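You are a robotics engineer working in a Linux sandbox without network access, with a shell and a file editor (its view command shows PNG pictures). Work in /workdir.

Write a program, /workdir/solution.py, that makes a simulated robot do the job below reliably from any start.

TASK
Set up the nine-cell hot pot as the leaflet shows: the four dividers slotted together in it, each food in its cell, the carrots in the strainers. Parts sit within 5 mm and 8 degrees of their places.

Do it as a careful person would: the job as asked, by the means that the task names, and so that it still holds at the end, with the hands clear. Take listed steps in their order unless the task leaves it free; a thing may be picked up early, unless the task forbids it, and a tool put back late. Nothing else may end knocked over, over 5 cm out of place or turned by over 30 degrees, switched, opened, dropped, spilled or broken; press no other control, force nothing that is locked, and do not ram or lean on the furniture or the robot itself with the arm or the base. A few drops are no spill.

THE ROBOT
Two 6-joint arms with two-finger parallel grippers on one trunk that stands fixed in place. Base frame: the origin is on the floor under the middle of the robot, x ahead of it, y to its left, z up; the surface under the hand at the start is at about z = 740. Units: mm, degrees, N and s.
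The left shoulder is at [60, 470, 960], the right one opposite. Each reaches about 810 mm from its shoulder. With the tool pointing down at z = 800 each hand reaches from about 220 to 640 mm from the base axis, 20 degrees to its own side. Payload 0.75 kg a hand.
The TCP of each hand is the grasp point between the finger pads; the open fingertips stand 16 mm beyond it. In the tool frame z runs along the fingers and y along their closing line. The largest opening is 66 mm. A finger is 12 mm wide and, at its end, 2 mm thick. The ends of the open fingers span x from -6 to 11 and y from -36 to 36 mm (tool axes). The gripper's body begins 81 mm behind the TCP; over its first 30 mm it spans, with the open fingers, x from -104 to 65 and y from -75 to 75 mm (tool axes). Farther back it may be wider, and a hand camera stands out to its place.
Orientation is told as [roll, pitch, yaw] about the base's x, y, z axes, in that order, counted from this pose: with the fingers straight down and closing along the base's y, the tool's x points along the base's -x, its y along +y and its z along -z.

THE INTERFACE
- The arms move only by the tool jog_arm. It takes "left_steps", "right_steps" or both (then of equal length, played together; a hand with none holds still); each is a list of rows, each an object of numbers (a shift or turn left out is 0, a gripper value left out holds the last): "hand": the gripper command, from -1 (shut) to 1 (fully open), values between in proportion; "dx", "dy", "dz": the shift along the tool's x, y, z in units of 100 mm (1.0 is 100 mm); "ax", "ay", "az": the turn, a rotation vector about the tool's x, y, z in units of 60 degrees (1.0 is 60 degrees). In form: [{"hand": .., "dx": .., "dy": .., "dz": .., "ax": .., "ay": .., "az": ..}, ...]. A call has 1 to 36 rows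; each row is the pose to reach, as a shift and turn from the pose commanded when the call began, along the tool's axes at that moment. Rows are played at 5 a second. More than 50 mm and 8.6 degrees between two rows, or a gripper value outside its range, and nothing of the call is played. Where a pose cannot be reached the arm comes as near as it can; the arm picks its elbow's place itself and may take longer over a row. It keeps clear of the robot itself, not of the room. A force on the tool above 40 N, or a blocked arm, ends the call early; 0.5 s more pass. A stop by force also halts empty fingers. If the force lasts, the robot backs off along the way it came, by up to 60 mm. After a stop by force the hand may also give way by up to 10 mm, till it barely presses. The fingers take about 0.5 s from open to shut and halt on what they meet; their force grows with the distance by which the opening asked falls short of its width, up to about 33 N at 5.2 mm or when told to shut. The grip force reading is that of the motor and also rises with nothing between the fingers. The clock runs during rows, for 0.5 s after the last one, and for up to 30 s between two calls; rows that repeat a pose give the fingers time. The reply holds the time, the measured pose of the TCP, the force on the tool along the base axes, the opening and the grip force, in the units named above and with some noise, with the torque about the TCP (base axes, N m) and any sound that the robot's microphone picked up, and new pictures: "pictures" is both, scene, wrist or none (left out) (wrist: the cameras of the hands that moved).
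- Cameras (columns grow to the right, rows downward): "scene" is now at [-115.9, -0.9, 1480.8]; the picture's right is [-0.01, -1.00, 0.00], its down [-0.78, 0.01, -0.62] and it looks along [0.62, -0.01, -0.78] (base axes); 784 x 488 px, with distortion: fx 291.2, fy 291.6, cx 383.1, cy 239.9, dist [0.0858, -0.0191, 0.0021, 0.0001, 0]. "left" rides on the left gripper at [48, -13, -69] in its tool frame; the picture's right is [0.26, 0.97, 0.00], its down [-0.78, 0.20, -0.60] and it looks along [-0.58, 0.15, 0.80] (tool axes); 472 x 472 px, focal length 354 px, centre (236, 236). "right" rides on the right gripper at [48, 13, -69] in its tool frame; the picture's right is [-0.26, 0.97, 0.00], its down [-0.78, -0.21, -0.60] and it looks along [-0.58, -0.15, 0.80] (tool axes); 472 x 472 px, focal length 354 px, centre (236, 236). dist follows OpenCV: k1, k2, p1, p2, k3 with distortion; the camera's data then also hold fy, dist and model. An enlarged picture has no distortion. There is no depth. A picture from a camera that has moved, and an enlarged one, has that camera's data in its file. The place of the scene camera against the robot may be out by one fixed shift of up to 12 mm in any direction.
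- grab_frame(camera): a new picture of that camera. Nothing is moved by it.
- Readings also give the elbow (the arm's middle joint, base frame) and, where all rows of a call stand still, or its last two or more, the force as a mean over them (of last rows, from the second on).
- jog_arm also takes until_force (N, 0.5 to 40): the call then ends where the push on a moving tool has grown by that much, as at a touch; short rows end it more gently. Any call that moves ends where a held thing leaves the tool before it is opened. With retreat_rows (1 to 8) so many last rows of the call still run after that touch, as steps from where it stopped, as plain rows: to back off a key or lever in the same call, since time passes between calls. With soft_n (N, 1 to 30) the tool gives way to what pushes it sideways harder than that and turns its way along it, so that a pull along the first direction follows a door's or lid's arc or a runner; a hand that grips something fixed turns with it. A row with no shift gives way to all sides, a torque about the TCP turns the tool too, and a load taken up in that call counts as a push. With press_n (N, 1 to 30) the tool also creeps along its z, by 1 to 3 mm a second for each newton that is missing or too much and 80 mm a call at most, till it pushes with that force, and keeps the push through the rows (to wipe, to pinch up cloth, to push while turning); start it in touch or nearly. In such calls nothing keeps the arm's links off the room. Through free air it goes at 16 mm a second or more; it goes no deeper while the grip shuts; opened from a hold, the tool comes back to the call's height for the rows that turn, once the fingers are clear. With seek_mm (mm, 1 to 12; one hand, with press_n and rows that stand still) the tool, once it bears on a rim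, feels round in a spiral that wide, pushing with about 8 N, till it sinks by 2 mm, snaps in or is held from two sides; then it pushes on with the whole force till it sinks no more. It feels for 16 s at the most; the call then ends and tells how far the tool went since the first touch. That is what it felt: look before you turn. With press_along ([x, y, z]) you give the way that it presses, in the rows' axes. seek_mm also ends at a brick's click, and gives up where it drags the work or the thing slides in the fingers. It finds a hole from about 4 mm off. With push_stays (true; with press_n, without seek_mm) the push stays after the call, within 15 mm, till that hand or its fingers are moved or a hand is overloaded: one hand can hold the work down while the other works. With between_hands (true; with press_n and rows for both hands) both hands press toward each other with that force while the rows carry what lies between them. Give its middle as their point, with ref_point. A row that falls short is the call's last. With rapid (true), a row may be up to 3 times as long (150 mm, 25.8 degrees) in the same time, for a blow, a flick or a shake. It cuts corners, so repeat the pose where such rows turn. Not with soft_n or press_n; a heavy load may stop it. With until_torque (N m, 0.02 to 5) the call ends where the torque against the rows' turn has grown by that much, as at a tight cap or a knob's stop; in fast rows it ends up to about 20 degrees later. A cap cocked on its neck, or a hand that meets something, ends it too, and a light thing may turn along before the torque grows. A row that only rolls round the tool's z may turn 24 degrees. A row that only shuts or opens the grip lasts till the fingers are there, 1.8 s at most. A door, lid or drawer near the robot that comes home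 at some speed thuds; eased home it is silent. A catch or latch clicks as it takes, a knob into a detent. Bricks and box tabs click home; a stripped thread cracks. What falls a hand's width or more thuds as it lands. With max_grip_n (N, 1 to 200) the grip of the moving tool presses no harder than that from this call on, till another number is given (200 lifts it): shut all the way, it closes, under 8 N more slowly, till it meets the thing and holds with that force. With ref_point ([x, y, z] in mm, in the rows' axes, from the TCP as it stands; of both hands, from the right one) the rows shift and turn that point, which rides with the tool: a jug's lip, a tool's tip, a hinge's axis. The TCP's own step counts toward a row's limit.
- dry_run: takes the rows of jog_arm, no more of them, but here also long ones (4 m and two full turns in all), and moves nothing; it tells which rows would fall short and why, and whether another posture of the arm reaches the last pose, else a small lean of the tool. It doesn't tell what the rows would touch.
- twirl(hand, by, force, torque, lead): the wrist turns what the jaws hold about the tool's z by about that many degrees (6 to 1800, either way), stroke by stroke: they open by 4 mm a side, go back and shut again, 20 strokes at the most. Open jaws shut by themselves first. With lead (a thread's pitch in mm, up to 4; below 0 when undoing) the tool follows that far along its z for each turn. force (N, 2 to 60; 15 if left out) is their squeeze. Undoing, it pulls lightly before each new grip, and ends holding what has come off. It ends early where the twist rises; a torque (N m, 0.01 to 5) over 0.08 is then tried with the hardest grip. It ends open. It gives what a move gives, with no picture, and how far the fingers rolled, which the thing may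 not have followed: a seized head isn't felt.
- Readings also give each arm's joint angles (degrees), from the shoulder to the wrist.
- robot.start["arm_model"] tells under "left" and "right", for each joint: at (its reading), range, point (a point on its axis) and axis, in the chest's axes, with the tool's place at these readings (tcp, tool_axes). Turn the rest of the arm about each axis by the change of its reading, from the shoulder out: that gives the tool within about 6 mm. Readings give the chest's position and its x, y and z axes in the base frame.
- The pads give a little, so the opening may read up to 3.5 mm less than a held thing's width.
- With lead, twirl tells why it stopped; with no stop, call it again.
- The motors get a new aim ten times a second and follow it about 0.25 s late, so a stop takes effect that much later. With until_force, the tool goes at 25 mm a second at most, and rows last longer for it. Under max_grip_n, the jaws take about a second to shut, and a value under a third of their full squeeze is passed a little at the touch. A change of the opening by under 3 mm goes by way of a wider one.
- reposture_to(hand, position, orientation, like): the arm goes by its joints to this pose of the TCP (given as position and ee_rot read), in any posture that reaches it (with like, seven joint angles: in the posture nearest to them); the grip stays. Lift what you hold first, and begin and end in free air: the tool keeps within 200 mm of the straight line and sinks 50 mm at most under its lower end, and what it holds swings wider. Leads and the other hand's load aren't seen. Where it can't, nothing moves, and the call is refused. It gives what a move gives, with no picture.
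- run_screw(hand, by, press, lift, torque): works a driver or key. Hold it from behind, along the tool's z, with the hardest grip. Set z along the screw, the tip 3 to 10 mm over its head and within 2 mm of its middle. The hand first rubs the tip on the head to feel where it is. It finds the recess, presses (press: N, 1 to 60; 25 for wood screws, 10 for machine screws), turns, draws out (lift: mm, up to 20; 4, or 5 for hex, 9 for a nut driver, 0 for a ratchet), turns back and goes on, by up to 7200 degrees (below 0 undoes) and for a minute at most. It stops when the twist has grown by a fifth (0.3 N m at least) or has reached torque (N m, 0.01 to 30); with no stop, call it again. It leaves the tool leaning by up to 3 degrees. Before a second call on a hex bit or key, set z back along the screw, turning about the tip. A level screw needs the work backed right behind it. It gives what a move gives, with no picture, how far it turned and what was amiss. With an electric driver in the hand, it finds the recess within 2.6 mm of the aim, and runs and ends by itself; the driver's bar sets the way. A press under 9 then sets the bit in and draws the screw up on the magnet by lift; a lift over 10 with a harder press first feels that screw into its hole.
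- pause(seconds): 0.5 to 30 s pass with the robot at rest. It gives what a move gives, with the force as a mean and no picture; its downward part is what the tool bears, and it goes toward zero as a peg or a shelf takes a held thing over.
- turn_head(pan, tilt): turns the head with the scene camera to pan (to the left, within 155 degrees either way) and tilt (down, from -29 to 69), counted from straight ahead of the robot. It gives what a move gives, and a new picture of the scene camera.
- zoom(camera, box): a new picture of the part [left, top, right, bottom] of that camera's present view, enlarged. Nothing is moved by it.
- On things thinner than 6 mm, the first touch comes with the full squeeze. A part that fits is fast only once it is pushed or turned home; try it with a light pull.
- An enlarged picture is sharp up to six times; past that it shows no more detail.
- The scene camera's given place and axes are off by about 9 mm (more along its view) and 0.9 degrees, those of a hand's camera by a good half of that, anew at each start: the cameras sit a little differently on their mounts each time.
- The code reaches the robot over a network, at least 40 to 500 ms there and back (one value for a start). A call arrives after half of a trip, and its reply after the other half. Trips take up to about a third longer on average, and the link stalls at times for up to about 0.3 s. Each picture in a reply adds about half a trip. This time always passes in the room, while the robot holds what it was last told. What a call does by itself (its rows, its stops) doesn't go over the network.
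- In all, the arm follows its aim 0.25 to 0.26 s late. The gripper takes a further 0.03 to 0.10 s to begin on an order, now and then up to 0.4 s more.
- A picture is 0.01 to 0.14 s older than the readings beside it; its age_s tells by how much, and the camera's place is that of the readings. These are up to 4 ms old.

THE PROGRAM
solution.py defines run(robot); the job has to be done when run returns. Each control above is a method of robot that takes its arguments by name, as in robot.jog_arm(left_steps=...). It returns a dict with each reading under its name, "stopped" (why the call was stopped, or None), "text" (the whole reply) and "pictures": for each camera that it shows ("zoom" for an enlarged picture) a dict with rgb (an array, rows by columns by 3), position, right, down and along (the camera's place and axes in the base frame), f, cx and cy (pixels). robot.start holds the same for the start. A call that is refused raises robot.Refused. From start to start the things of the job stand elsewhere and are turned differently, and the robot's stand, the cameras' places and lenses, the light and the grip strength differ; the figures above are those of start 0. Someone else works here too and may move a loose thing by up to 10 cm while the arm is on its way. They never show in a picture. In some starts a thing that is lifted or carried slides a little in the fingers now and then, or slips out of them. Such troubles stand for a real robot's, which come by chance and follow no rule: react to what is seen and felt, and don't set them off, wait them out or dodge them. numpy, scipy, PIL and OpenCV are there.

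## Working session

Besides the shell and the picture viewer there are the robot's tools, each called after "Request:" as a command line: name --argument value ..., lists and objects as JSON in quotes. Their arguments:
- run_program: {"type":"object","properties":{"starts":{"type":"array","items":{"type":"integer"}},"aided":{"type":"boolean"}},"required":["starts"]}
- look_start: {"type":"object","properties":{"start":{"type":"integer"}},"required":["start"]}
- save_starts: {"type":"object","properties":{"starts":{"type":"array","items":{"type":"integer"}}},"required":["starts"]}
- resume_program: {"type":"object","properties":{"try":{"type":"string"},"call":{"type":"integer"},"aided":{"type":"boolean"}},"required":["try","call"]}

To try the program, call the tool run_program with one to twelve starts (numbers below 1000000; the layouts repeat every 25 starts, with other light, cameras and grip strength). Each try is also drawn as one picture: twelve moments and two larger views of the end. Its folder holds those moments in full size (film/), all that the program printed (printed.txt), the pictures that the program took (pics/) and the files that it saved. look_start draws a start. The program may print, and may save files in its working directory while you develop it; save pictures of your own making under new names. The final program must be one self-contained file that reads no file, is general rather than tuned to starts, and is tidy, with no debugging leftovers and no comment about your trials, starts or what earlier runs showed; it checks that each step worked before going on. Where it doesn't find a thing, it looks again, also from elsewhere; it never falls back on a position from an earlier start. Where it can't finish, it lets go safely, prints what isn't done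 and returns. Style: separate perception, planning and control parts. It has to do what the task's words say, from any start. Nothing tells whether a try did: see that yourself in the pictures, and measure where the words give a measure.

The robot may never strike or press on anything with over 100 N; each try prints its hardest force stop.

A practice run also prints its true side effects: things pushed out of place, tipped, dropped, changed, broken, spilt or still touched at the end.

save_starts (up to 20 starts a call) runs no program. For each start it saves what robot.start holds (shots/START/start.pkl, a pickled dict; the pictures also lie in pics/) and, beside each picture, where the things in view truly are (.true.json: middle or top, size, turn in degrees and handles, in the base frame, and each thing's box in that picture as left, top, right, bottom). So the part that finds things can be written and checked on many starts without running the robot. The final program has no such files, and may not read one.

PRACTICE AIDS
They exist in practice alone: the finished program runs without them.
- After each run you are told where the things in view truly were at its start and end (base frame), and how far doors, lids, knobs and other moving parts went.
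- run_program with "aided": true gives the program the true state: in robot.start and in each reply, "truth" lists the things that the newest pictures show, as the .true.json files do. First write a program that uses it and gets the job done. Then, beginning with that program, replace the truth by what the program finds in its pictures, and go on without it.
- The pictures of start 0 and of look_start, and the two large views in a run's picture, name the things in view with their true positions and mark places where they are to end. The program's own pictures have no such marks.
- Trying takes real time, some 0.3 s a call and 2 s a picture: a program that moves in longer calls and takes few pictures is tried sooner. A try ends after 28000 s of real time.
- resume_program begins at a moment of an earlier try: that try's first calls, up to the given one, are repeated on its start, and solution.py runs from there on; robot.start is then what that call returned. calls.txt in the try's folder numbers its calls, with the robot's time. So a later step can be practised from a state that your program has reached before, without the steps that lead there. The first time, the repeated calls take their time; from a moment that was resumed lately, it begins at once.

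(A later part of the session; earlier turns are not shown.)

```bash
cd /workdir; cat src/k_plan.py src/d_parts.py
```

```text
# ======================================================================================
# Planning: the leaflet's layout
# ======================================================================================


class Seat:
    """Where a part belongs, in cells from the pot's middle: ahead, and to the left."""

    def __init__(self, kind, ahead, left, yaw=0):
        self.kind, self.name = kind, f"the {kind} at cell ({ahead:+g}, {left:+g})"
        height = POT_FLOOR + DIVIDER_HEIGHT / 2 * (kind in DIVIDERS) + CUP_FLOOR * (kind == "carrot")
        self.in_pot = flat_pose(ahead * CELL, left * CELL, height, yaw * DEG)

    def place(self, world):
        return world.pot.pose @ self.in_pot

    def occupant(self, world):
        middle = self.place(world)[:3, 3]
        return next((thing for thing in world.standing()
                     if thing.kind == self.kind and np.linalg.norm(thing.position - middle) < 30), None)

    def misfit(self, world):
        """How far its part is off, as a share of what the task allows."""
        thing = self.occupant(world)
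        if thing is None:
            return np.inf
        distance, angle = min((gap(thing.pose, place) for place in alike(self.kind, self.place(world))), key=lambda g: g[1])
        return max(distance / 5, (tilt_of(thing.pose) if self.kind in ROUND_FOODS else angle) / (8 * DEG))


SEATS = [Seat("lower divider", 0.5, 0, 90), Seat("lower divider", -0.5, 0, 90),
         Seat("upper divider", 0, -0.5), Seat("upper divider", 0, 0.5),
         Seat("strainer", 0, 1, 90), Seat("strainer", 0, -1, -90),
         Seat("tofu", 1, 0), Seat("tofu", -1, 0), Seat("corn", 1, 1), Seat("corn", -1, -1),
         Seat("soup", 0, 0), Seat("carrot", 0, 1), Seat("carrot", 0, -1),
         Seat("mushroom", -1, 1), Seat("mushroom", 1, -1)]


def alike(kind, place):
    """The poses in which a part looks the same as in this one."""
    count = 1 if kind == "strainer" else 2 if kind in DIVIDERS else 4
    return [place @ flat_pose(0, 0, 0, 2 * np.pi * k / count) for k in range(count)]


# ======================================================================================
# Planning: keeping clear
# ======================================================================================

TRUNK_FRONT, TRUNK_TOP = 195.0, 838.0


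class Prism(typing.NamedTuple):
    """An upright block with rounded corners in a part's frame; hollow if it has a wall."""
    half: tuple
    top: float
    corner: float = 0.0
    at: tuple = (0.0, 0.0)
    wall: float = np.inf

    def distance(self, points):
        """Seen from above."""
        beyond = np.abs(points[:, :2] - self.at) - self.half + self.corner
        outside = np.hypot(*np.maximum(beyond, 0).T) + np.minimum(beyond.max(axis=1), 0) - self.corner
        return np.maximum(outside, -outside - self.wall)


PRISMS = {
    "pot": [Prism((119, 119), POT_RIM, 13, wall=4.8), Prism((119, 119), POT_FLOOR, 13),
            *(Prism((39, 12), 59, at=(0, y)) for y in (-131, 131)),
            *(Prism((6, 4), 55, at=(x, y)) for x in (-CELL / 2, CELL / 2) for y in (-110, 110))],
    "tray": [Prism((TRAY_HALF,) * 2, TRAY_RIM, 13, wall=4), Prism((TRAY_HALF,) * 2, TRAY_FLOOR, 13)],
    "rack": [Prism(tuple(RACK_HALF), 29)],
    "strainer": [Prism((CUP_RADIUS,) * 2, CUP_HEIGHT, CUP_RADIUS, wall=1.0), Prism((6, 7), 100, 2, (STRAINER_GRIP[0], 0))],
    **{kind: [Prism((DIVIDER_LENGTH / 2, 1), DIVIDER_HEIGHT / 2)] for kind in DIVIDERS},
    **{kind: [Prism((width / 2,) * 2, height, width / 2 if kind in ROUND_FOODS else 2)]
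       for kind, (width, height) in FOOD_SIZES.items()}}


def skin(corners, spacing):
    """Points on the faces of a piece that is given by its 2 x 2 x 2 corners."""
    counts = [int(np.linalg.norm(np.diff(corners, axis=k), axis=-1).max() / spacing) + 2 for k in range(3)]
    grid = np.einsum("ai,bj,ck,ijkx->abcx", *(np.linspace((1, 0), (0, 1), count) for count in counts), corners)
    outside = np.ones(counts, bool)
    outside[1:-1, 1:-1, 1:-1] = False
    return grid[outside]


@functools.cache
def hand_points(opening):
    return np.concatenate([skin(piece, 2.5 if piece[..., 2].max() > 0 else 9) for piece in hand_pieces(opening)])


@functools.cache
def part_points(kind):
    if SHAPES[kind].bodies:
        return np.concatenate(SHAPES[kind].bodies)
    return skin(Thing(kind).corners(np.eye(4)).reshape(2, 2, 2, 3), 5)


def rise_needed(points, things, margin):
    """How far the points must rise to be above all that is under them or beside them within the margin."""
    rise = np.max(np.where(points[:, 0] < TRUNK_FRONT, TRUNK_TOP, TABLE) - points[:, 2])
    points = points[points[:, 2] < TABLE + 110 - rise]
    for thing in things:
        local = carry(inverse(thing.pose), points)
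        for prism in PRISMS[thing.kind]:
            low = local[local[:, 2] < prism.top - rise]
            rise = np.max(prism.top - low[prism.distance(low) < margin, 2], initial=rise)
    return rise


def route(world, arm, goal, opening, clearance=14.0):
    """Stations that take a hand and what it holds up, over everything, and down to the goal."""
    start = arm.pose
    points = hand_points(round(max(opening, arm.opening)))[::3]
    if arm.held:
        points = np.r_[points, carry(arm.grip, part_points(arm.held.kind))]
    low = min(start[2, 3], goal[2, 3])
    count = int(gap(start, goal)[0] / 15 + 2 * gap(start, arm.between(start, goal, 0.5))[1] / (8 * DEG)) + 2
    swept = [carry(at_height(arm.between(start, goal, share), low), points) for share in np.linspace(0, 1, count)]
    level = low + rise_needed(np.concatenate(swept), world.standing(), clearance) + clearance
    return [at_height(end, max(level, end[2, 3])) for end in (start, goal)] + [goal]


def viewpoint(arm, point, yaw, height):
    """A pose at that height from which the hand's camera looks at the point, leaning no more than it must."""
    outward = unit((point - arm.chain.shoulder) * (1, 1, 0))
    for lean in np.arange(0, 45, 5) * DEG:
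        tool = tool_pose((0, 0, height), np.arctan2(outward[1], outward[0]) + yaw, outward * np.tan(lean) - Z)
        eye, along = (tool @ arm.mount)[:3, 3], (tool @ arm.mount)[:3, 2]
        tool = shifted(tool, (point - eye - along * min((point[2] - eye[2]) / along[2], 300)) * (1, 1, 0))
        if arm.reaches(tool) and tool[0, 3] > TRUNK_FRONT + 30:
            return tool
    return None


def watchpoint(arm, pot):
    """A pose beside the pot from which one hand's camera sees what the other hand holds over it."""
    side = np.sign(arm.chain.shoulder[1])
    return pot.pose @ tool_pose((0, side * 235, 175), -side * 90 * DEG, (0, -side * 0.6, -1))


# ======================================================================================
# Planning: grasps and moves
# ======================================================================================

FINGER_GAP, RELEASE_GAP = 8.0, 1.5


class Grasp(typing.NamedTuple):
    """The tool's pose in the frame of the thing, and the thing's width between the fingers."""
    tool: np.ndarray
    width: float
    cost: float

    @property
    def opening(self):
        return max(self.width + 2 * FINGER_GAP, 24)


class Move(typing.NamedTuple):
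    cost: float
    arm: object
    thing: Thing
    grasp: Grasp
    goal: np.ndarray


def pinches(point, depth, widths, leans):
    """Grasps with the fingertips depth beyond a point; widths maps yaw to width. They lean about the closing line."""
    pad = FINGER_TIP - Z * depth
    return sorted((Grasp(tool_pose(point, yaw * DEG) @ pose(rotation=turn(Y * lean * DEG)) @ pose(-pad), width, (lean / 12) ** 2)
                   for yaw, width in widths.items() for lean in leans), key=lambda grasp: grasp.cost)


@functools.cache
def grasps(kind):
    if kind in DIVIDERS:
        return pinches(Z * (DIVIDER_HEIGHT / 2 - 9), 9, {0: 2, 180: 2}, range(-40, 41, 5))
    if kind == "strainer":
        return pinches(STRAINER_GRIP + Z * 2, 10, {0: 14, 90: 12, 180: 14, 270: 12}, range(-70, 71, 5))
    width, height = FOOD_SIZES[kind]
    yaws = range(0, 360, 45 if kind in ROUND_FOODS else 90)
    return pinches(Z * max(height - 14, 11.5), 4, dict.fromkeys(yaws, width), range(-35, 36, 5))


def can_take(arm, grasp, place, things):
    tool = place @ grasp.tool
    return (arm.reaches(tool) and arm.reaches(shifted(tool, Z * 90), 6)
            and rise_needed(carry(tool, hand_points(grasp.opening)), things, 3) < -1.5)


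def release_height(tool, width, things, margin=1):
    """How far short of its place a thing must be let go, for the fingers to have room."""
    return max(0.0, rise_needed(carry(tool, hand_points(width + 2 * RELEASE_GAP)), things, margin) + 0.5)


def approach(thing, goal, things):
    """The height over its goal from which a part is let down, and its step aside from a strainer's handle."""
    strainers = [other for other in things if other.kind == "strainer"]
    rise = rise_needed(carry(goal, part_points(thing.kind)), [other for other in things if other not in strainers], 25)
    aside = sum((-10 * other.pose[:3, 0] for other in strainers if other.covers(goal[:3, 3], 15)), np.zeros(3))
    return max(rise, 10) + 14, aside


def placings(arms, thing, holds, goals, things):
    """The ways to set the thing down at one of the goals with one of the grasps, best first."""
    moves = []
    for arm, goal, grasp in itertools.product(arms, goals, holds):
        tool = goal @ grasp.tool
        if arm.reaches(tool) and arm.reaches(shifted(tool, Z * 90), 6):
            drop = release_height(tool, grasp.width, things)
            if drop < (40 if thing.kind in FOOD_SIZES else 1):
                cost = grasp.cost + arm.strain(tool) + (drop + release_height(tool, grasp.width, things, 4)) / 2
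                moves.append(Move(cost, arm, thing, grasp, goal))
    return sorted(moves, key=lambda move: move.cost)


def direct_move(thing, ways, things):
    """The best of the ways to set it down whose grasp can be had where the thing stands."""
    best = None
    for way in ways:
        for k, place in enumerate(alike(thing.kind, thing.pose)):
            cost = way.cost + way.arm.strain(place @ way.grasp.tool) + 3 * (k > 0 and thing.kind in FOOD_SIZES)
            if (best is None or cost < best.cost) and can_take(way.arm, way.grasp, place, things):
                own = inverse(thing.pose) @ place
                best = Move(cost, way.arm, thing, way.grasp._replace(tool=own @ way.grasp.tool), way.goal @ inverse(own))
    return best


def free_spots(world, thing):
    """Places on the bare table, in the scene camera's view, where a part can be set down for a while."""
    things = world.standing([thing])
    disc = np.concatenate([circle(radius, TABLE + 1, 16) for radius in (15, 35)])
    return [(x, y) for x in range(275, 640, 40) for y in range(-320, 380, 40)
            if rise_needed(disc + (x, y, 0), things, 25) < 0]


def detour(world, arms, thing, ways):
    """The first of two moves, for a part that has to be set down and taken anew on its way."""
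    things = world.standing([thing])
    takes = [take for arm in arms for take in itertools.islice(
        ((arm, grasp) for grasp in grasps(thing.kind) if can_take(arm, grasp, thing.pose, things + [thing])), 2)]
    options = []
    for (x, y), (arm, grasp), yaw in itertools.product(free_spots(world, thing), takes, range(0, 360, 30)):
        spot = flat_pose(x, y, TABLE, yaw_of(thing.pose) + yaw * DEG)
        if arm.chain.slack(spot @ grasp.tool) > 20:
            length = np.linalg.norm(spot[:3, 3] - thing.position) + gap(spot, ways[0].goal)[0]
            cost = grasp.cost + arm.strain(spot @ grasp.tool) + length / 200 + gap(spot, thing.pose)[1]
            options += [(Move(cost + way.cost + way.arm.strain(spot @ way.grasp.tool), arm, thing, grasp, spot), way)
                        for way in ways[:6] if way.arm.chain.slack(spot @ way.grasp.tool) > 20]
    for move, way in sorted(options, key=lambda option: option[0].cost):
        if all(can_take(step.arm, step.grasp, move.goal, things) for step in (move, way)):
            return move
    return None


def plan_move(world, arms, seat):
    """The next move toward filling a seat, or None if there is none."""
    seated = [other.occupant(world) for other in SEATS]
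    candidates = [thing for thing in world.standing() if thing.kind == seat.kind and thing not in seated]
    candidates = [seat.occupant(world)] if seat.occupant(world) else candidates
    if not candidates:
        return None
    ways = placings(arms, candidates[0], grasps(seat.kind), [seat.place(world)], world.standing([seat.occupant(world)]))
    moves = [direct_move(thing, ways, world.standing()) for thing in candidates]
    if ways and not any(moves) and seat.kind not in DIVIDERS:
        moves = [detour(world, arms, thing, [way for way in ways if way.arm is arm])
                 for thing in candidates for arm in {way.arm.side: way.arm for way in ways}.values()]
    return min(filter(None, moves), key=lambda move: move.cost, default=None)


def best_goal(world, arm, places):
    """The easiest of these places for the part as the hand holds it, turned as suits the hand; None if none will do."""
    thing = arm.held
    turns = (0, 15, 30, 45, 60, 75) if thing.kind in ROUND_FOODS and len(places) == 1 else (0,)
    goals = [goal @ flat_pose(0, 0, 0, yaw * DEG) for place in places for goal in alike(thing.kind, place) for yaw in turns]
    ways = placings([arm], thing, [Grasp(inverse(arm.grip), arm.width, 0)], goals, world.standing())
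    return min(ways, key=lambda way: way.cost + np.dot(gap(way.goal, arm.held_pose), (0.005, 8))).goal if ways else None


def plan_put(world, arm, seat=None):
    """Where a part that is already in the hand goes: to the seat if it can, else out of the way."""
    thing = arm.held
    if seat and seat.kind == thing.kind and not seat.occupant(world):
        if (goal := best_goal(world, arm, [seat.place(world)])) is not None:
            return goal
    if thing.kind in DIVIDERS:
        spare = [slot for slot in rack_slots(world.rack.pose) if not world.is_taken(slot, 15)]
    else:
        spare = [flat_pose(x, y, TABLE, yaw_of(arm.held_pose) + yaw * DEG) for x, y in free_spots(world, thing) for yaw in (-40, 0, 40)]
    return best_goal(world, arm, spare)


# ======================================================================================
# Planning: sliding the pot
# ======================================================================================

WORKPLACE = flat_pose(328, -5, TABLE)
POT_OUTLINE = np.concatenate([edge_shape(points).ends[:, 0] for points in (rounded_square(119, 13, 1), rectangle(39, 143, 48))])


def slid(a, b, share):
    return flat_pose(*(a + (b - a) * share)[:3, 3], yaw_of(a) + wrap(yaw_of(b) - yaw_of(a)) * share)


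def pot_grasp(arm, places, things):
    """A pinch of the wall on the arm's own side that serves at all these places of the pot."""
    point = np.array([-74, np.sign(arm.chain.shoulder[1]) * POT_WALL, POT_RIM - 10])
    for grasp in pinches(point, 10, {0: 3}, range(-45, 46, 5)):
        if all(can_take(arm, grasp, place, things) for place in places):
            return grasp
    return None


def plan_slide(world, arms, wanted):
    """The place nearest to the wanted one to which the pot slides freely, and each arm's grasp for that."""
    pot = world.pot
    things = world.standing(world.with_contents(pot))
    options = itertools.product(range(-60, 101, 20), range(-100, 101, 5), (14, 9, 5, 2))
    for x, y, margin in sorted(options, key=lambda o: np.hypot(o[0], o[1]) + 300 / o[2]):
        goal = shifted(wanted, (x, y, 0))
        swept = np.concatenate([carry(slid(pot.pose, goal, share), POT_OUTLINE) for share in np.linspace(0.1, 1, 28)])
        if goal[0, 3] >= WORKPLACE[0, 3] and rise_needed(swept, things, margin) < 0:
            holds = [pot_grasp(arm, (pot.pose, goal), things) for arm in arms]
            if all(holds):
                return goal, holds
    return None, None


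TABLE = 740.0
TRAY_HALF, TRAY_FLOOR, TRAY_RIM = 105.0, 3.5, 9.2
POT_FLOOR, POT_RIM, POT_WALL = 4.0, 64.0, 115.5
CELL = 76.0
DIVIDER_LENGTH, DIVIDER_HEIGHT = 225.0, 54.0
RACK_HALF, RACK_FLOOR, RACK_PITCH = np.array([85.0, 63.5]), 10.0, 35.0
CUP_RADIUS, CUP_HEIGHT, CUP_FLOOR = 29.0, 40.0, 2.0
STRAINER_GRIP = np.array([28.5, 0.0, 85.0])
FINGER_TIP = np.array([2.8, 0.0, 16.0])
DIVIDERS = ("lower divider", "upper divider")
FOOD_SIZES = {"tofu": (34, 34), "soup": (40, 26), "carrot": (39, 24), "corn": (43, 25), "mushroom": (45, 24)}
ROUND_FOODS = ("carrot", "corn", "mushroom")


def pot_shape():
    """Origin under the middle; the handles and the guide ribs are on the walls at +y and -y."""
    shape = Shape()
    shape.line(rounded_square(119.0, 13.0, POT_RIM))
    shape.line(rounded_square(114.4, 10.0, POT_RIM + 0.35))
    for quarter in range(4):
        rotation = turn(Z * quarter * np.pi / 2)
        shape.box(rotation @ (115, -109, 3), rotation @ (116.5, 109, 63))
    for side in (-1, 1):
        shape.line([(-25, side * 139.1, 55.2), (25, side * 139.1, 55.2)], radius=3.8)
        for end in (-1, 1):
            shape.line([(end * 35, side * 120, 55.2), (end * 35, side * 129, 55.2)], radius=3.8)
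            for rib in (-1, 1):
                inner, outer, lip = end * CELL / 2 + rib * np.array([1.9, 5.85, 4.3])
                for x in (inner, outer):
                    shape.line([(x, side * 106.1, 6), (x, side * 106.1, 48)], weight=0.6)
                for x in (lip, outer):
                    shape.line([(x, side * 106.1, 55.2), (x, side * 113.5, 55.2)], weight=0.6)
                shape.box((inner, side * 106.1, 3), (outer, side * 114, 48))
    return shape


def divider_shape(slots_up):
    """Origin in the middle, x along the plate, z up."""
    long, high = DIVIDER_LENGTH / 2, DIVIDER_HEIGHT / 2
    slot = np.array([(6, high), (2, high - 7), (2, -0.6), (-2, -0.6), (-2, high - 7), (-6, high)])
    end = np.array([(long - 5, -high), (long, 5 - high), (long, high - 5), (long - 5, high)])
    border = np.concatenate([end, slot + (CELL / 2, 0), slot - (CELL / 2, 0), -end])
    holes = [circle(4.35, 0, 6)[:, :2] + (x, 0) for x in (-87, -65, -12, 12, 65, 87)]
    shape = Shape()
    for face in (-1, 1):
        for loop in [border] + holes:
            points = np.insert(loop, 1, face, axis=1)
            for a, b in zip(points, np.roll(points, -1, axis=0)):
                if loop is border:
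                    shape.line([a, b], 14, faces=(face * Y, unit(np.cross(Y, b - a))))
                else:
                    shape.line([a, b], weight=0.3, faces=(face * Y, face * Y))
    shape.box((2.5 - long, -0.4, 1.5 - high), (long - 2.5, 0.4, high - 1.5))
    return Shape.joined([(shape, pose(rotation=turn(X * np.pi * (not slots_up))))])


def strainer_shape():
    """Origin under the middle of the cup, x toward the handle."""
    shape = Shape()
    grip = np.array([6.0, 7.0, 15.0])
    shape.bodies = [turned_body([(CUP_RADIUS - 0.5, 1), (CUP_RADIUS, CUP_HEIGHT)]),
                    rounded_block(STRAINER_GRIP - grip, STRAINER_GRIP + grip, 3.3)]
    shape.ring(CUP_RADIUS - 0.3, CUP_HEIGHT, 24, 0.6)
    for out, side in itertools.product((-1, 1), repeat=2):
        stem = [(STRAINER_GRIP[0] + 1.4 * out, 5 * side, z) for z in (42, 68)]
        shape.line(stem, 7, 0.7, (out * X, side * Y))
    for k in range(24):
        rotation = turn(Z * k * np.pi / 12)
        hole = (circle(3.6, CUP_RADIUS, 6)[:, ::-1] + Z * (26.2 if k % 2 else 13.2)) @ rotation.T
        shape.line(np.r_[hole, hole[:1]], weight=0.25, faces=(rotation @ (1, 0, -0.25),) * 2)
    shape.box(STRAINER_GRIP - grip + 2.5, STRAINER_GRIP + grip - 2.5)
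    for k in range(10):
        wall = flat_pose(0, 0, 0, k * np.pi / 5) @ pose((26.2, 0, 21))
        shape.boxes.append((wall, np.array([0.4, 8.5, 17.5])))
    return shape


def food_shape(kind):
    """Origin under the middle."""
    shape = Shape()
    if kind == "tofu":
        shape.bodies = [rounded_block((-17, -17, 0), (17, 17, 33.8), 2.5)]
        shape.line(rectangle(16.3, 16.3, 33.1), 8, 0.3)
    elif kind == "soup":
        shape.bodies = [rounded_block((-20, -20, 0), (20, 20, 25.8), 3.5)]
        shape.line(rectangle(19, 19, 24.8), 9, 0.3)
    elif kind == "carrot":
        shape.bodies = [turned_body([(18.5, 0), (19.5, 1), (19.5, 22.8), (18.5, 23.8)])]
        shape.ring(19.1, 23.5, 16, 0.4)
    elif kind == "corn":
        shape.bodies = [turned_body([(19.2, 0.4), (21.6, 4.4), (21.6, 21.2), (19.2, 24.8)])]
        shape.ring(13.0, 24.8, 16, 0.7)
    else:
        shape.bodies = [turned_body([(21.5, 1.4), (22.7, 7.4), (21.3, 14.4), (14.3, 20.4), (5, 24)])]
        for k in range(6):
            shape.line(np.array([(3, 0, 23.9), (10.5, 0, 22.6)]) @ turn(Z * (k + 0.5) * np.pi / 3).T, 4, 0.8, radius=0.72)
    shape.box((-13, -13, 2), (13, 13, 15 if kind == "mushroom" else FOOD_SIZES[kind][1] - 2.5))
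    return shape


def edge_shape(points):
    shape = Shape()
    shape.line(points)
    return shape


def finger_corners(side, opening, back):
    """Corners of a finger's section, back mm behind its tip."""
    return np.array([(x, side * (opening / 2 + y), FINGER_TIP[2] - back)
                     for x in (-1.7 - 0.353 * back, 8.1 + 0.206 * back)
                     for y in (0.0985 * back, 2.1 + 0.433 * back)])


def fingers_shape(opening):
    """The fingers' outline as their own camera sees it, in the tool's frame."""
    shape = Shape()
    for side in (-1, 1):
        tip = finger_corners(side, opening, 0)
        shape.line([tip[0] + X, tip[2] - X], 2.4)
        shape.line([tip[0], finger_corners(side, opening, 40)[0]], 4)
        shape.line([tip[3], finger_corners(side, opening, 25)[3]], 3)
    return shape


def hand_pieces(opening):
    """The convex pieces of a hand in the tool's frame, each as its 2 x 2 x 2 corners."""
    def section(side, back, half_width, inner, outer):
        return [[(FINGER_TIP[0] + x, side * (opening / 2 + y), FINGER_TIP[2] - back) for y in (inner, outer)]
                for x in (-half_width, half_width)]

    pieces = []
    for side in (-1, 1):
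        tip, knuckle, root = section(side, 0, 5, 0, 2), section(side, 63, 24, 5, 29.5), section(side, 92, 29, 5, 29.5)
        pieces += [[tip, knuckle], [knuckle, root]]
    for spans in (((-35, 35), (-75, 75), (-111, -74)), ((35, 66), (-27, 27), (-100, -64)),
                  ((-104, -35), (-27, 27), (-145, -81)), ((-35, 35), (-38, 38), (-235, -111))):
        pieces.append(np.reshape(list(itertools.product(*spans)), (2, 2, 2, 3)))
    return np.array(pieces, float)


SHAPES = {"pot": pot_shape(), "strainer": strainer_shape(),
          "tray": edge_shape(rounded_square(TRAY_HALF, 13, TRAY_RIM)),
          "rack": edge_shape(rectangle(*RACK_HALF, RACK_FLOOR - 0.9)),
          "lower divider": divider_shape(True), "upper divider": divider_shape(False),
          **{kind: food_shape(kind) for kind in FOOD_SIZES}}
```

```bash
cd /workdir; cat src/m_control.py src/i_sight.py
```

```text
# ======================================================================================
# Control: moving soft arms with friction
# ======================================================================================

MAX_OPENING = 66.0
MAX_ROWS = 36


class Trouble(Exception):
    """A step did not work out."""


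class Link:
    """The robot's controls, with the newest readings kept."""

    def __init__(self, robot):
        self.robot = robot
        self.readings = dict(robot.start)
        self.moves = 0

    def call(self, name, **arguments):
        try:
            reply = getattr(self.robot, name)(**arguments)
        except self.robot.Refused as refusal:
            raise Trouble(f"{name} was refused: {refusal}") from refusal
        self.readings.update(reply)
        self.moves += name not in ("zoom", "grab_frame")
        return reply

    def play(self, tracks, opening=None, **options):
        """Plays a list of commanded poses for each drive, all together."""
        fingers = {} if opening is None else {"hand": float(np.clip(2 * opening / MAX_OPENING - 1, -1, 1))}
        for first in range(0, max(map(len, tracks.values())), MAX_ROWS):
            parts = {drive: track[first:first + MAX_ROWS] for drive, track in tracks.items()}
            steps = {drive.side + "_steps": [drive.row(command) | fingers for command in part] for drive, part in parts.items()}
            reply = self.call("jog_arm", **steps, **options)
            stopped = reply["stopped"] or "out of reach" * ("out of reach" in reply["text"])
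            for drive, part in parts.items():
                drive.command = drive.relaxed() if stopped else part[-1]
                drive.command_known &= not stopped
            if stopped:
                raise Trouble(f"the move was stopped: {stopped}")


class Friction:
    """Learns how far each joint's command has to lead it: sag plus a band against the motion."""

    PRIOR = np.array([[0, 0, .29, 0], [-.05, -.14, .24, .055], [0, -.15, .25, .055],
                      [0, 0, .16, 0], [0, 0, .09, 0], [0, 0, .33, 0]]) * DEG
    SPREAD = np.array([[.03, 0, .1, 0], [.15, .05, .15, .02], [.1, .06, .1, .02],
                       [.03, .3, .05, .1], [.03, .3, .05, .1], [.03, .3, .08, 0]]) * DEG
    NOISE = 0.2 * DEG

    def __init__(self):
        self.weights = self.PRIOR.copy()
        self.covariance = np.array([np.diag(s**2) for s in self.SPREAD])

    @staticmethod
    def features(loads, way):
        return np.stack([np.ones(6), loads, way, way * np.abs(loads)], axis=1)

    def lead(self, loads, way):
        return np.sum(self.weights * self.features(loads, way), axis=1)

    def learn(self, loads, way, lead, joints):
        features = self.features(loads, way)
        for j in np.flatnonzero(joints):
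            self.covariance[j] += np.diag(0.1 * self.SPREAD[j]) ** 2
            spread = self.covariance[j] @ features[j]
            variance = features[j] @ spread + self.NOISE**2
            surprise = np.clip(lead[j] - self.weights[j] @ features[j], -2.5 * variance**0.5, 2.5 * variance**0.5)
            self.weights[j] += spread * surprise / variance
            self.covariance[j] -= np.outer(spread, spread) / variance


class Drive:
    """Works out the commands that make one arm's readings follow a path."""

    def __init__(self, link, side):
        self.link, self.side = link, side
        self.chain = Chain(link.readings["arm_model"][side], np.round(link.readings["chest position"]))
        self.friction = Friction()
        self.command = self.reading
        self.command_known = False
        self.way, self.run = np.zeros(6), np.zeros(6)
        self.payload = 0.0

    @property
    def reading(self):
        angles = self.link.readings[self.side + "_ee_rot"]
        rotation = Rotation.from_euler("xyz", angles, degrees=True).as_matrix() @ TOOL_DOWN
        return pose(self.link.readings[self.side + "_position"], rotation)

    @property
    def opening(self):
        return self.link.readings[self.side + "_gripper_width"]

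    def loads(self, q):
        return self.chain.loads(q, self.payload)

    def relaxed(self):
        """The command that holds the arm where it stands without pressing on anything."""
        q = self.chain.joints(self.reading)
        self.way = np.zeros(6)
        return self.chain.tool(q + self.friction.lead(self.loads(q), self.way))

    def anchor(self):
        """Gives the arm an absolute command where it stands, since rows count from the command."""
        command = self.relaxed()
        angles = Rotation.from_matrix(command[:3, :3] @ TOOL_DOWN).as_euler("xyz", degrees=True)
        self.link.call("reposture_to", hand=self.side, position=command[:3, 3].tolist(),
                       orientation=angles.tolist(), like=list(self.link.readings[self.side + "_joint angles"]))
        self.command, self.command_known = command, True

    def row(self, command):
        twist = twist_between(self.command, command) / np.repeat([100, 60 * DEG], 3)
        return dict(zip(("dx", "dy", "dz", "ax", "ay", "az"), twist.tolist()))

    def between(self, a, b, share):
        """A pose on the way from a to b; the wrist turns the way that keeps it within its range."""
        headings = [np.arctan2(*self.chain.to_wrist(p)[1::-1]) for p in (a, b)]
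        yaws = [heading + wrap(tool_yaw(p) - heading) for p, heading in zip((a, b), headings)]
        blend = a + (b - a) * share
        return tool_pose(blend[:3, 3], yaws[0] + (yaws[1] - yaws[0]) * share, blend[:3, 2])

    def path(self, stations, speed):
        """Poses for the rows through the stations, easing in and out; speed is in mm a row."""
        stations = [self.reading] + list(stations)
        lengths = []
        for a, b in zip(stations, stations[1:]):
            angle = 2 * gap(a, self.between(a, b, 0.5))[1] / DEG
            lengths.append(max(gap(a, b)[0] / speed, angle / min(6.0, speed / 3), 1e-3))
        marks = np.r_[0, np.cumsum(lengths)]
        poses = []
        for mark in eased(int(np.ceil(marks[-1])) + 3) * marks[-1]:
            k = min(np.searchsorted(marks, mark) - 1, len(lengths) - 1)
            poses.append(self.between(stations[k], stations[k + 1], (mark - marks[k]) / lengths[k]))
        return poses

    def commands(self, poses):
        """Leads each joint by its sag and friction, so that the readings pass through the poses."""
        track = np.array([self.chain.joints(p) for p in [self.reading] + poses])
        self.way, self.run = np.zeros(6), np.zeros(6)
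        commands = []
        for k, q in enumerate(track):
            ahead = track[min(k + 3, len(track) - 1)] - q
            flips = (np.abs(ahead) > 0.05 * DEG) & (np.sign(ahead) != self.way)
            self.way[flips], self.run[flips] = np.sign(ahead[flips]), 0
            self.run += np.abs(q - track[max(k - 1, 0)])
            commands.append(self.chain.tool(q + self.friction.lead(self.loads(q), self.way)))
        return commands

    def learn_friction(self):
        if self.command_known:
            q = self.chain.joints(self.reading)
            self.friction.learn(self.loads(q), self.way, self.chain.joints(self.command) - q, self.run > 1.2 * DEG)


def eased(count):
    """Shares of a way for so many rows, slow at both ends."""
    pace = np.minimum(1, np.minimum(np.arange(1, count + 1) / 3, np.arange(count, 0, -1) / 4))
    return np.cumsum(pace) / pace.sum()


class Arm(Drive):
    """A drive that is told true poses, with its camera's mount and what its hand holds."""

    def __init__(self, link, side):
        super().__init__(link, side)
        self.calibration = Calibration(self.chain)
        self.mount = self.held = self.grip = self.width = None
        outward = np.sign(self.chain.shoulder[1])
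        self.rest = tool_pose((300, 480 * outward, 1000), -30 * DEG * outward)

    @property
    def pose(self):
        return self.calibration.true_pose(self.reading)

    @property
    def held_pose(self):
        return self.pose @ self.grip

    def reaches(self, place, slack=12.0):
        return self.chain.slack(place) > -40 and self.chain.reaches(self.calibration.reading_for(place), slack)

    def strain(self, place):
        """A cost for poses near the end of the arm's reach or of its wrist's roll."""
        return (self.chain.joints(place)[5] / (100 * DEG)) ** 2 + (max(0.0, 40 - self.chain.slack(place)) / 15) ** 2

    def go(self, stations, speed=25.0, opening=None, free=True):
        """Moves through true poses; free tells that it touches nothing at the end."""
        poses = self.path([self.calibration.reading_for(station) for station in stations], speed)
        self.link.play({self: self.commands(poses)}, opening)
        if free:
            self.learn_friction()
        note("go", self.side, stations[-1], "off", self.pose[:3, 3] - stations[-1][:3, 3], gap(self.pose, stations[-1])[1] / DEG)

    def settle(self, goal, sideways, height=5.0, tries=3):
        """Rises a little and comes down anew, aiming off by half the miss, until the hand is that near the goal."""
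        aim = goal
        for _ in range(tries):
            miss = self.pose[:3, 3] - goal[:3, 3]
            if np.hypot(*miss[:2]) < sideways and abs(miss[2]) < height:
                return
            aim = shifted(aim, -np.clip(miss / 2, -1, 1))
            self.go([shifted(aim, Z * 12), aim], 5.0, free=False)

    def grips(self, width):
        return max(width - 5, 0.6) < self.opening < width + 3

    def take(self, thing, grasp):
        self.held, self.grip, self.width, thing.holder = thing, inverse(grasp.tool), grasp.width, self
        self.payload = 0.25 if thing.kind in DIVIDERS else 0.04

    def give_up(self):
        self.held.pose, self.held.holder = self.held_pose, None
        self.held, self.payload = None, 0.0

    def set_fingers(self, opening, rows=3, **options):
        self.link.play({self: [self.relaxed()] * rows}, opening, **options)


# ======================================================================================
# Perception: looking
# ======================================================================================


class Sight:
    """Takes pictures and keeps the world and the arms' calibration up to date. It moves no arm."""

    def __init__(self, link, arms, world):
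        self.link, self.arms, self.world = link, arms, world
        self.scene_camera = link.readings["pictures"]["scene"]
        self.scene_error = None
        self.recent = []

    def aim_head(self):
        self.scene_camera = self.link.call("turn_head", pan=0, tilt=50)["pictures"]["scene"]

    def hide_arms(self, view, own=None):
        for arm in self.arms:
            tool = arm.pose
            if arm is own:
                for side in (-1, 1):
                    tip, knuckle, root = (finger_corners(side, arm.opening, back) for back in (0, 55, 80))
                    base = np.r_[knuckle + 12 * Z, root]
                    view.block(carry(tool, np.r_[tip, knuckle]), 4)
                    view.block(carry(tool, np.r_[base, base + 40 * side * Y]), 4)
                continue
            cube = np.array(list(itertools.product((-38, 38), repeat=3)))
            joints = arm.chain.frames(arm.chain.joints(tool))[1][1:4]
            links = [np.r_[a + cube, b + cube] for a, b in zip(joints, joints[1:])]
            for piece in list(carry(tool, hand_pieces(arm.opening)).reshape(-1, 8, 3)) + links:
                if view.depth(piece).min() > 10:
                    view.block(piece, 3 * view.focal / view.depth(piece).mean())

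    def scene_view(self, points):
        """An enlarged picture of the scene camera that shows the points."""
        camera = self.scene_camera
        local = (points - camera["position"]) @ np.array([camera["right"], camera["down"], camera["along"]]).T
        lens = np.array([[camera["f"], 0, camera["cx"]], [0, camera.get("fy", camera["f"]), camera["cy"]], [0, 0, 1]])
        distortion = np.array(camera.get("dist", np.zeros(5)), float)
        pixels = cv2.projectPoints(local, np.zeros(3), np.zeros(3), lens, distortion)[0][:, 0]
        size = np.array(camera["rgb"].shape[1::-1])
        half = size * np.clip(((np.ptp(pixels, axis=0) + 24) / size).max(), 1 / 6, 1) / 2
        middle = np.clip((pixels.min(axis=0) + pixels.max(axis=0)) / 2, half, size - half)
        box = np.round(np.r_[middle - half, middle + half]).astype(int).tolist()
        view = View(self.link.call("zoom", camera="scene", box=box)["pictures"]["zoom"])
        if self.scene_error is not None:
            view.pose = view.told @ self.scene_error
        self.hide_arms(view)
        return view

    def view_of(self, points):
        """Like scene_view, but a close picture taken since the last move serves again."""
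        self.recent = [(time, view) for time, view in self.recent if time == self.link.moves]
        for _, view in self.recent:
            pixels = view.project(points)
            if np.all((pixels > 4) & (pixels < view.size - 4)):
                return view
        self.recent.append((self.link.moves, self.scene_view(points)))
        return self.recent[-1][1]

    def picture(self, arm):
        return View(self.link.call("grab_frame", camera=arm.side)["pictures"][arm.side])

    def find_camera(self, arm):
        """Measures where a hand's camera sits; tells whether the fingers showed clearly."""
        arm.mount, fit = find_mount(self.picture(arm), arm.reading, arm.opening)
        note("mount", arm.side, fit)
        return fit.good(0.7, 20)

    def hand_view(self, arm):
        view = self.picture(arm)
        view.pose = arm.pose @ arm.mount
        self.hide_arms(view, own=arm)
        return view

    def bearings(self, arm, without=()):
        """A hand's picture, and whether the things around were where they should be and told its pose."""
        view, tool = self.hand_view(arm), arm.pose
        unhidden = view.blocked.copy()
        for thing in self.world.parts:
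            if thing.holder:
                for body in thing.shape.bodies or [thing.corners(np.eye(4))]:
                    view.block(carry(thing.holder.held_pose, body), 10)
        spread = arm.calibration.spread(arm.reading)
        effort = 4 if np.linalg.norm(spread[3:]) > 1.5 * DEG else 1
        fit = fit_shape([view], shape_of(self.world.standing(without), tool), tool, spread, effort=effort)
        view.blocked = unhidden
        note("bearings", arm.side, fit, twist_between(fit.pose, tool))
        trusted = bool((fit.good(0.48, 8) or fit.good(0.4, 45)) and np.linalg.norm(fit.state) < 6)
        if trusted:
            arm.calibration.learn(arm.reading, tool @ inverse(fit.pose) @ tool, fit.information)
            view.pose = arm.pose @ arm.mount
        return view, trusted

    def fit_thing(self, thing, views, guess, spread, effort=1):
        return fit_shape(views, thing.shape, guess, spread, self.world.boxes([thing]), effort)

    def fit_standing(self, thing, view, guess, reach, degrees, effort=1):
        """Fits a part that may have slid and turned on its floor; None if it isn't there."""
        lean = 1.2 * (thing.kind in DIVIDERS)
        degrees *= {"corn": 0, "carrot": 0, "mushroom": 2}.get(thing.kind, 0.25 if lean else 1)
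        foot = flat_pose(*guess[:2, 3], thing.corners(guess)[:, 2].min(), yaw_of(guess))
        spread = spread_about(foot, guess, spread_of((reach, reach, lean), (lean / 3, lean / 3, degrees)))
        fit = self.fit_thing(thing, [view], guess, spread, effort)
        share = coloured_share(view, thing.kind, fit.pose, self.world.boxes([thing])) if thing.shape.bodies else 1
        note("standing", thing.kind, fit, share, twist_between(guess, fit.pose))
        return fit if fit.good(0.42, 4) and share > 0.25 or fit.good(0.6, 12) else None

    def confirm(self, thing, view, reach=2.0):
        """Updates a part that is still about where it was; tells whether it is."""
        fit = self.fit_standing(thing, view, thing.pose, reach, 1.5 * reach)
        if fit:
            thing.pose = fit.pose
        return fit is not None

    def confirm_held(self, arm, views):
        """Updates how a part sits in the fingers; tells whether it is there."""
        thing, guess = arm.held, arm.held_pose
        spreads = (spread_of((3, 1.2, 3), (0.8, 3, 0.8)), spread_of((6, 1.2, 7), (1, 4 if thing.kind in DIVIDERS else 12, 1)))
        fits = [self.fit_thing(thing, views, guess, spread_about(arm.pose, guess, spread), 3) for spread in spreads]
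        fit = fits[int(fits[1].score > fits[0].score + 1)]
        note("held", thing.kind, fit, twist_between(np.eye(4), inverse(arm.pose) @ fit.pose @ inverse(arm.grip)))
        if fit.good(0.4, 4):
            arm.grip = inverse(arm.pose) @ fit.pose
        return fit.good(0.4, 4)

    def confirm_vessel(self, vessel, least=0.0):
        """The same for the pot, tray or rack, together with what is in it. A shift under least is ignored."""
        group = self.world.with_contents(vessel)
        view = self.view_of(np.concatenate([thing.corners() for thing in group]))
        shown = [vessel] if vessel is self.world.pot else group
        fit = fit_shape([view], shape_of(shown, vessel.pose), vessel.pose,
                        spread_of((3, 3, 0), (0, 0, 1)), self.world.boxes(shown), effort=2)
        note("vessel", vessel.kind, fit, twist_between(vessel.pose, fit.pose))
        if fit.good(0.45, 12) and np.abs(vessel.corners(fit.pose) - vessel.corners()).max() > least:
            self.world.move(vessel, fit.pose)
        return fit.good(0.45, 12)

    def wide_view(self):
        return self.scene_view(np.array(list(itertools.product((230, WORK_AREA[1, 0]), WORK_AREA[:, 1], (740, 800)))))

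    def search_vessel(self, wide, shape, lines, level, yaws, without):
        spread = spread_of((7, 5, 0), (0, 0, 1.5))
        fits = []
        for x, y, yaw in TopView(wide, TABLE + level).outlines(lines, yaws, 5):
            guess = flat_pose(x, y, TABLE, yaw)
            unlevelled = spread_about(wide.pose, guess, SCENE_CAMERA_SPREAD)
            fits.append(fit_shape([wide], shape, guess, unlevelled if self.scene_error is None else spread,
                                  self.world.boxes(without), effort=2))
        note("search", *fits)
        return max(fits, key=lambda fit: fit.score)

    def search_pot(self, wide):
        pot = self.world.pot
        group = self.world.with_contents(pot)
        fit = self.search_vessel(wide, pot.shape, sides_of(117, 117), POT_RIM, np.arange(-45, 45, 2) * DEG, group)
        if not fit.good(0.45, 25):
            return False
        if pot.pose is None:
            view = self.scene_view(pot.corners(fit.pose))
            seen = self.fit_thing(pot, [view], fit.pose, spread_of(4, 1), effort=3).pose
            self.scene_error = levelling(view.told, seen)
            wide.pose = wide.told @ self.scene_error
            pot.pose = view.told @ self.scene_error @ inverse(view.told) @ seen
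        else:
            self.world.move(pot, fit.pose)
        return self.confirm_vessel(pot)

    def search_tray(self, wide):
        tray = self.world.tray
        fit = self.search_vessel(wide, tray.shape, sides_of(TRAY_HALF, TRAY_HALF), TRAY_RIM,
                                 np.arange(-45, 45, 2) * DEG, self.world.with_contents(tray))
        if fit.good(0.45, 15):
            if tray.pose is not None:
                self.world.move(tray, fit.pose)
            tray.pose = fit.pose
        return fit.good(0.45, 15) and self.confirm_vessel(tray)

    def search_rack(self, wide):
        rack = self.world.rack
        group = self.world.with_contents(rack)
        slots = rack_slots(np.eye(4)) if rack.pose is None else [inverse(rack.pose) @ part.pose for part in group[1:]]
        if not slots:
            return False
        shape = Shape.joined([(rack.shape, np.eye(4))] + [(SHAPES["upper divider"], slot) for slot in slots])
        lines = np.array([[(end * DIVIDER_LENGTH / 2, slot[1, 3]) for end in (-1, 1)] for slot in slots])
        fit = self.search_vessel(wide, shape, lines, RACK_FLOOR + DIVIDER_HEIGHT, np.arange(-60, 60, 2) * DEG, group)
        if fit.good(0.4, 20):
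            if rack.pose is not None:
                self.world.move(rack, fit.pose)
            rack.pose = fit.pose
        return fit.good(0.4, 20)

    def search_divider(self, thing, places):
        for place in places:
            if not self.world.is_taken(place, 15):
                if fit := self.fit_standing(thing, self.view_of(thing.corners(place)), place, 2, 2, 2):
                    return fit.pose
        return None

    def sort_dividers(self, views):
        """Settles which of the dividers in the rack have their slots up."""
        dividers = [part for part in self.world.with_contents(self.world.rack) if part.kind in DIVIDERS]

        def slots_down(part):
            lower, upper = (fit_shape(views, SHAPES[kind], part.pose, spread_of(1, 0.4), self.world.boxes([part]), 2)
                            for kind in DIVIDERS)
            note("kind", part.pose, lower, upper, upper.score - lower.score)
            return upper.score - lower.score

        for part, place in zip(dividers, [part.pose for part in sorted(dividers, key=slots_down)]):
            part.pose = place

    def search_coloured(self, thing, wide):
        strainer = thing.kind == "strainer"
        middle = STRAINER_GRIP if strainer else Z * FOOD_SIZES[thing.kind][1] * 0.6
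        top = TopView(wide, TABLE + TRAY_FLOOR + middle[2])
        tray_yaw = 0 if self.world.tray.pose is None else yaw_of(self.world.tray.pose)
        yaws = np.arange(0, 360, 20) if strainer else (0,) if thing.kind in ROUND_FOODS else (0, 30, -30)
        for spot in top.blobs(colour_mask(wide, thing.kind), 12 if strainer else 22, 6):
            guesses = [flat_pose(*spot, tray_yaw + yaw * DEG) @ pose(-middle) for yaw in yaws]
            guesses = [at_height(guess, self.world.floor(guess[:3, 3], thing.kind)) for guess in guesses]
            if any(part.kind in FOOD_SIZES and not strainer and np.linalg.norm(part.position[:2] - spot[:2]) < 25
                   or part.kind == thing.kind and np.linalg.norm(carry(part.pose, middle) - spot) < 20
                   for part in self.world.standing()):
                continue
            view = self.view_of(np.concatenate([thing.corners(guess) for guess in guesses]))
            fits = [fit for guess in guesses if (fit := self.fit_standing(thing, view, guess, 4, 8, 2))]
            if fits := [fit for fit in fits if fit.good(0.55)]:
                return max(fits, key=lambda fit: fit.score).pose
        return None

    def survey(self, seats):
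        """Finds everything that is in no hand: where it was or else anywhere. Returns what is missing."""
        world = self.world
        wide = functools.cache(self.wide_view)
        missing = []
        for vessel, search in ((world.pot, self.search_pot), (world.tray, self.search_tray), (world.rack, self.search_rack)):
            if not (vessel.pose is not None and self.confirm_vessel(vessel)) and not search(wide()):
                missing.append(vessel)
        if world.pot in missing:
            return missing
        free = [part for part in world.parts if part.holder is None]
        lost = [part for part in free if part.pose is None or not self.confirm(part, self.view_of(part.corners()))]
        for part in lost:
            part.pose = None
        for part in lost:
            if part.kind in DIVIDERS:
                slots = [] if world.rack.pose is None else rack_slots(world.rack.pose)
                part.pose = self.search_divider(part, slots + [seat.place(world) for seat in seats if seat.kind == part.kind])
            else:
                part.pose = self.search_coloured(part, wide())
        return [part for part in lost if part.pose is None]
```

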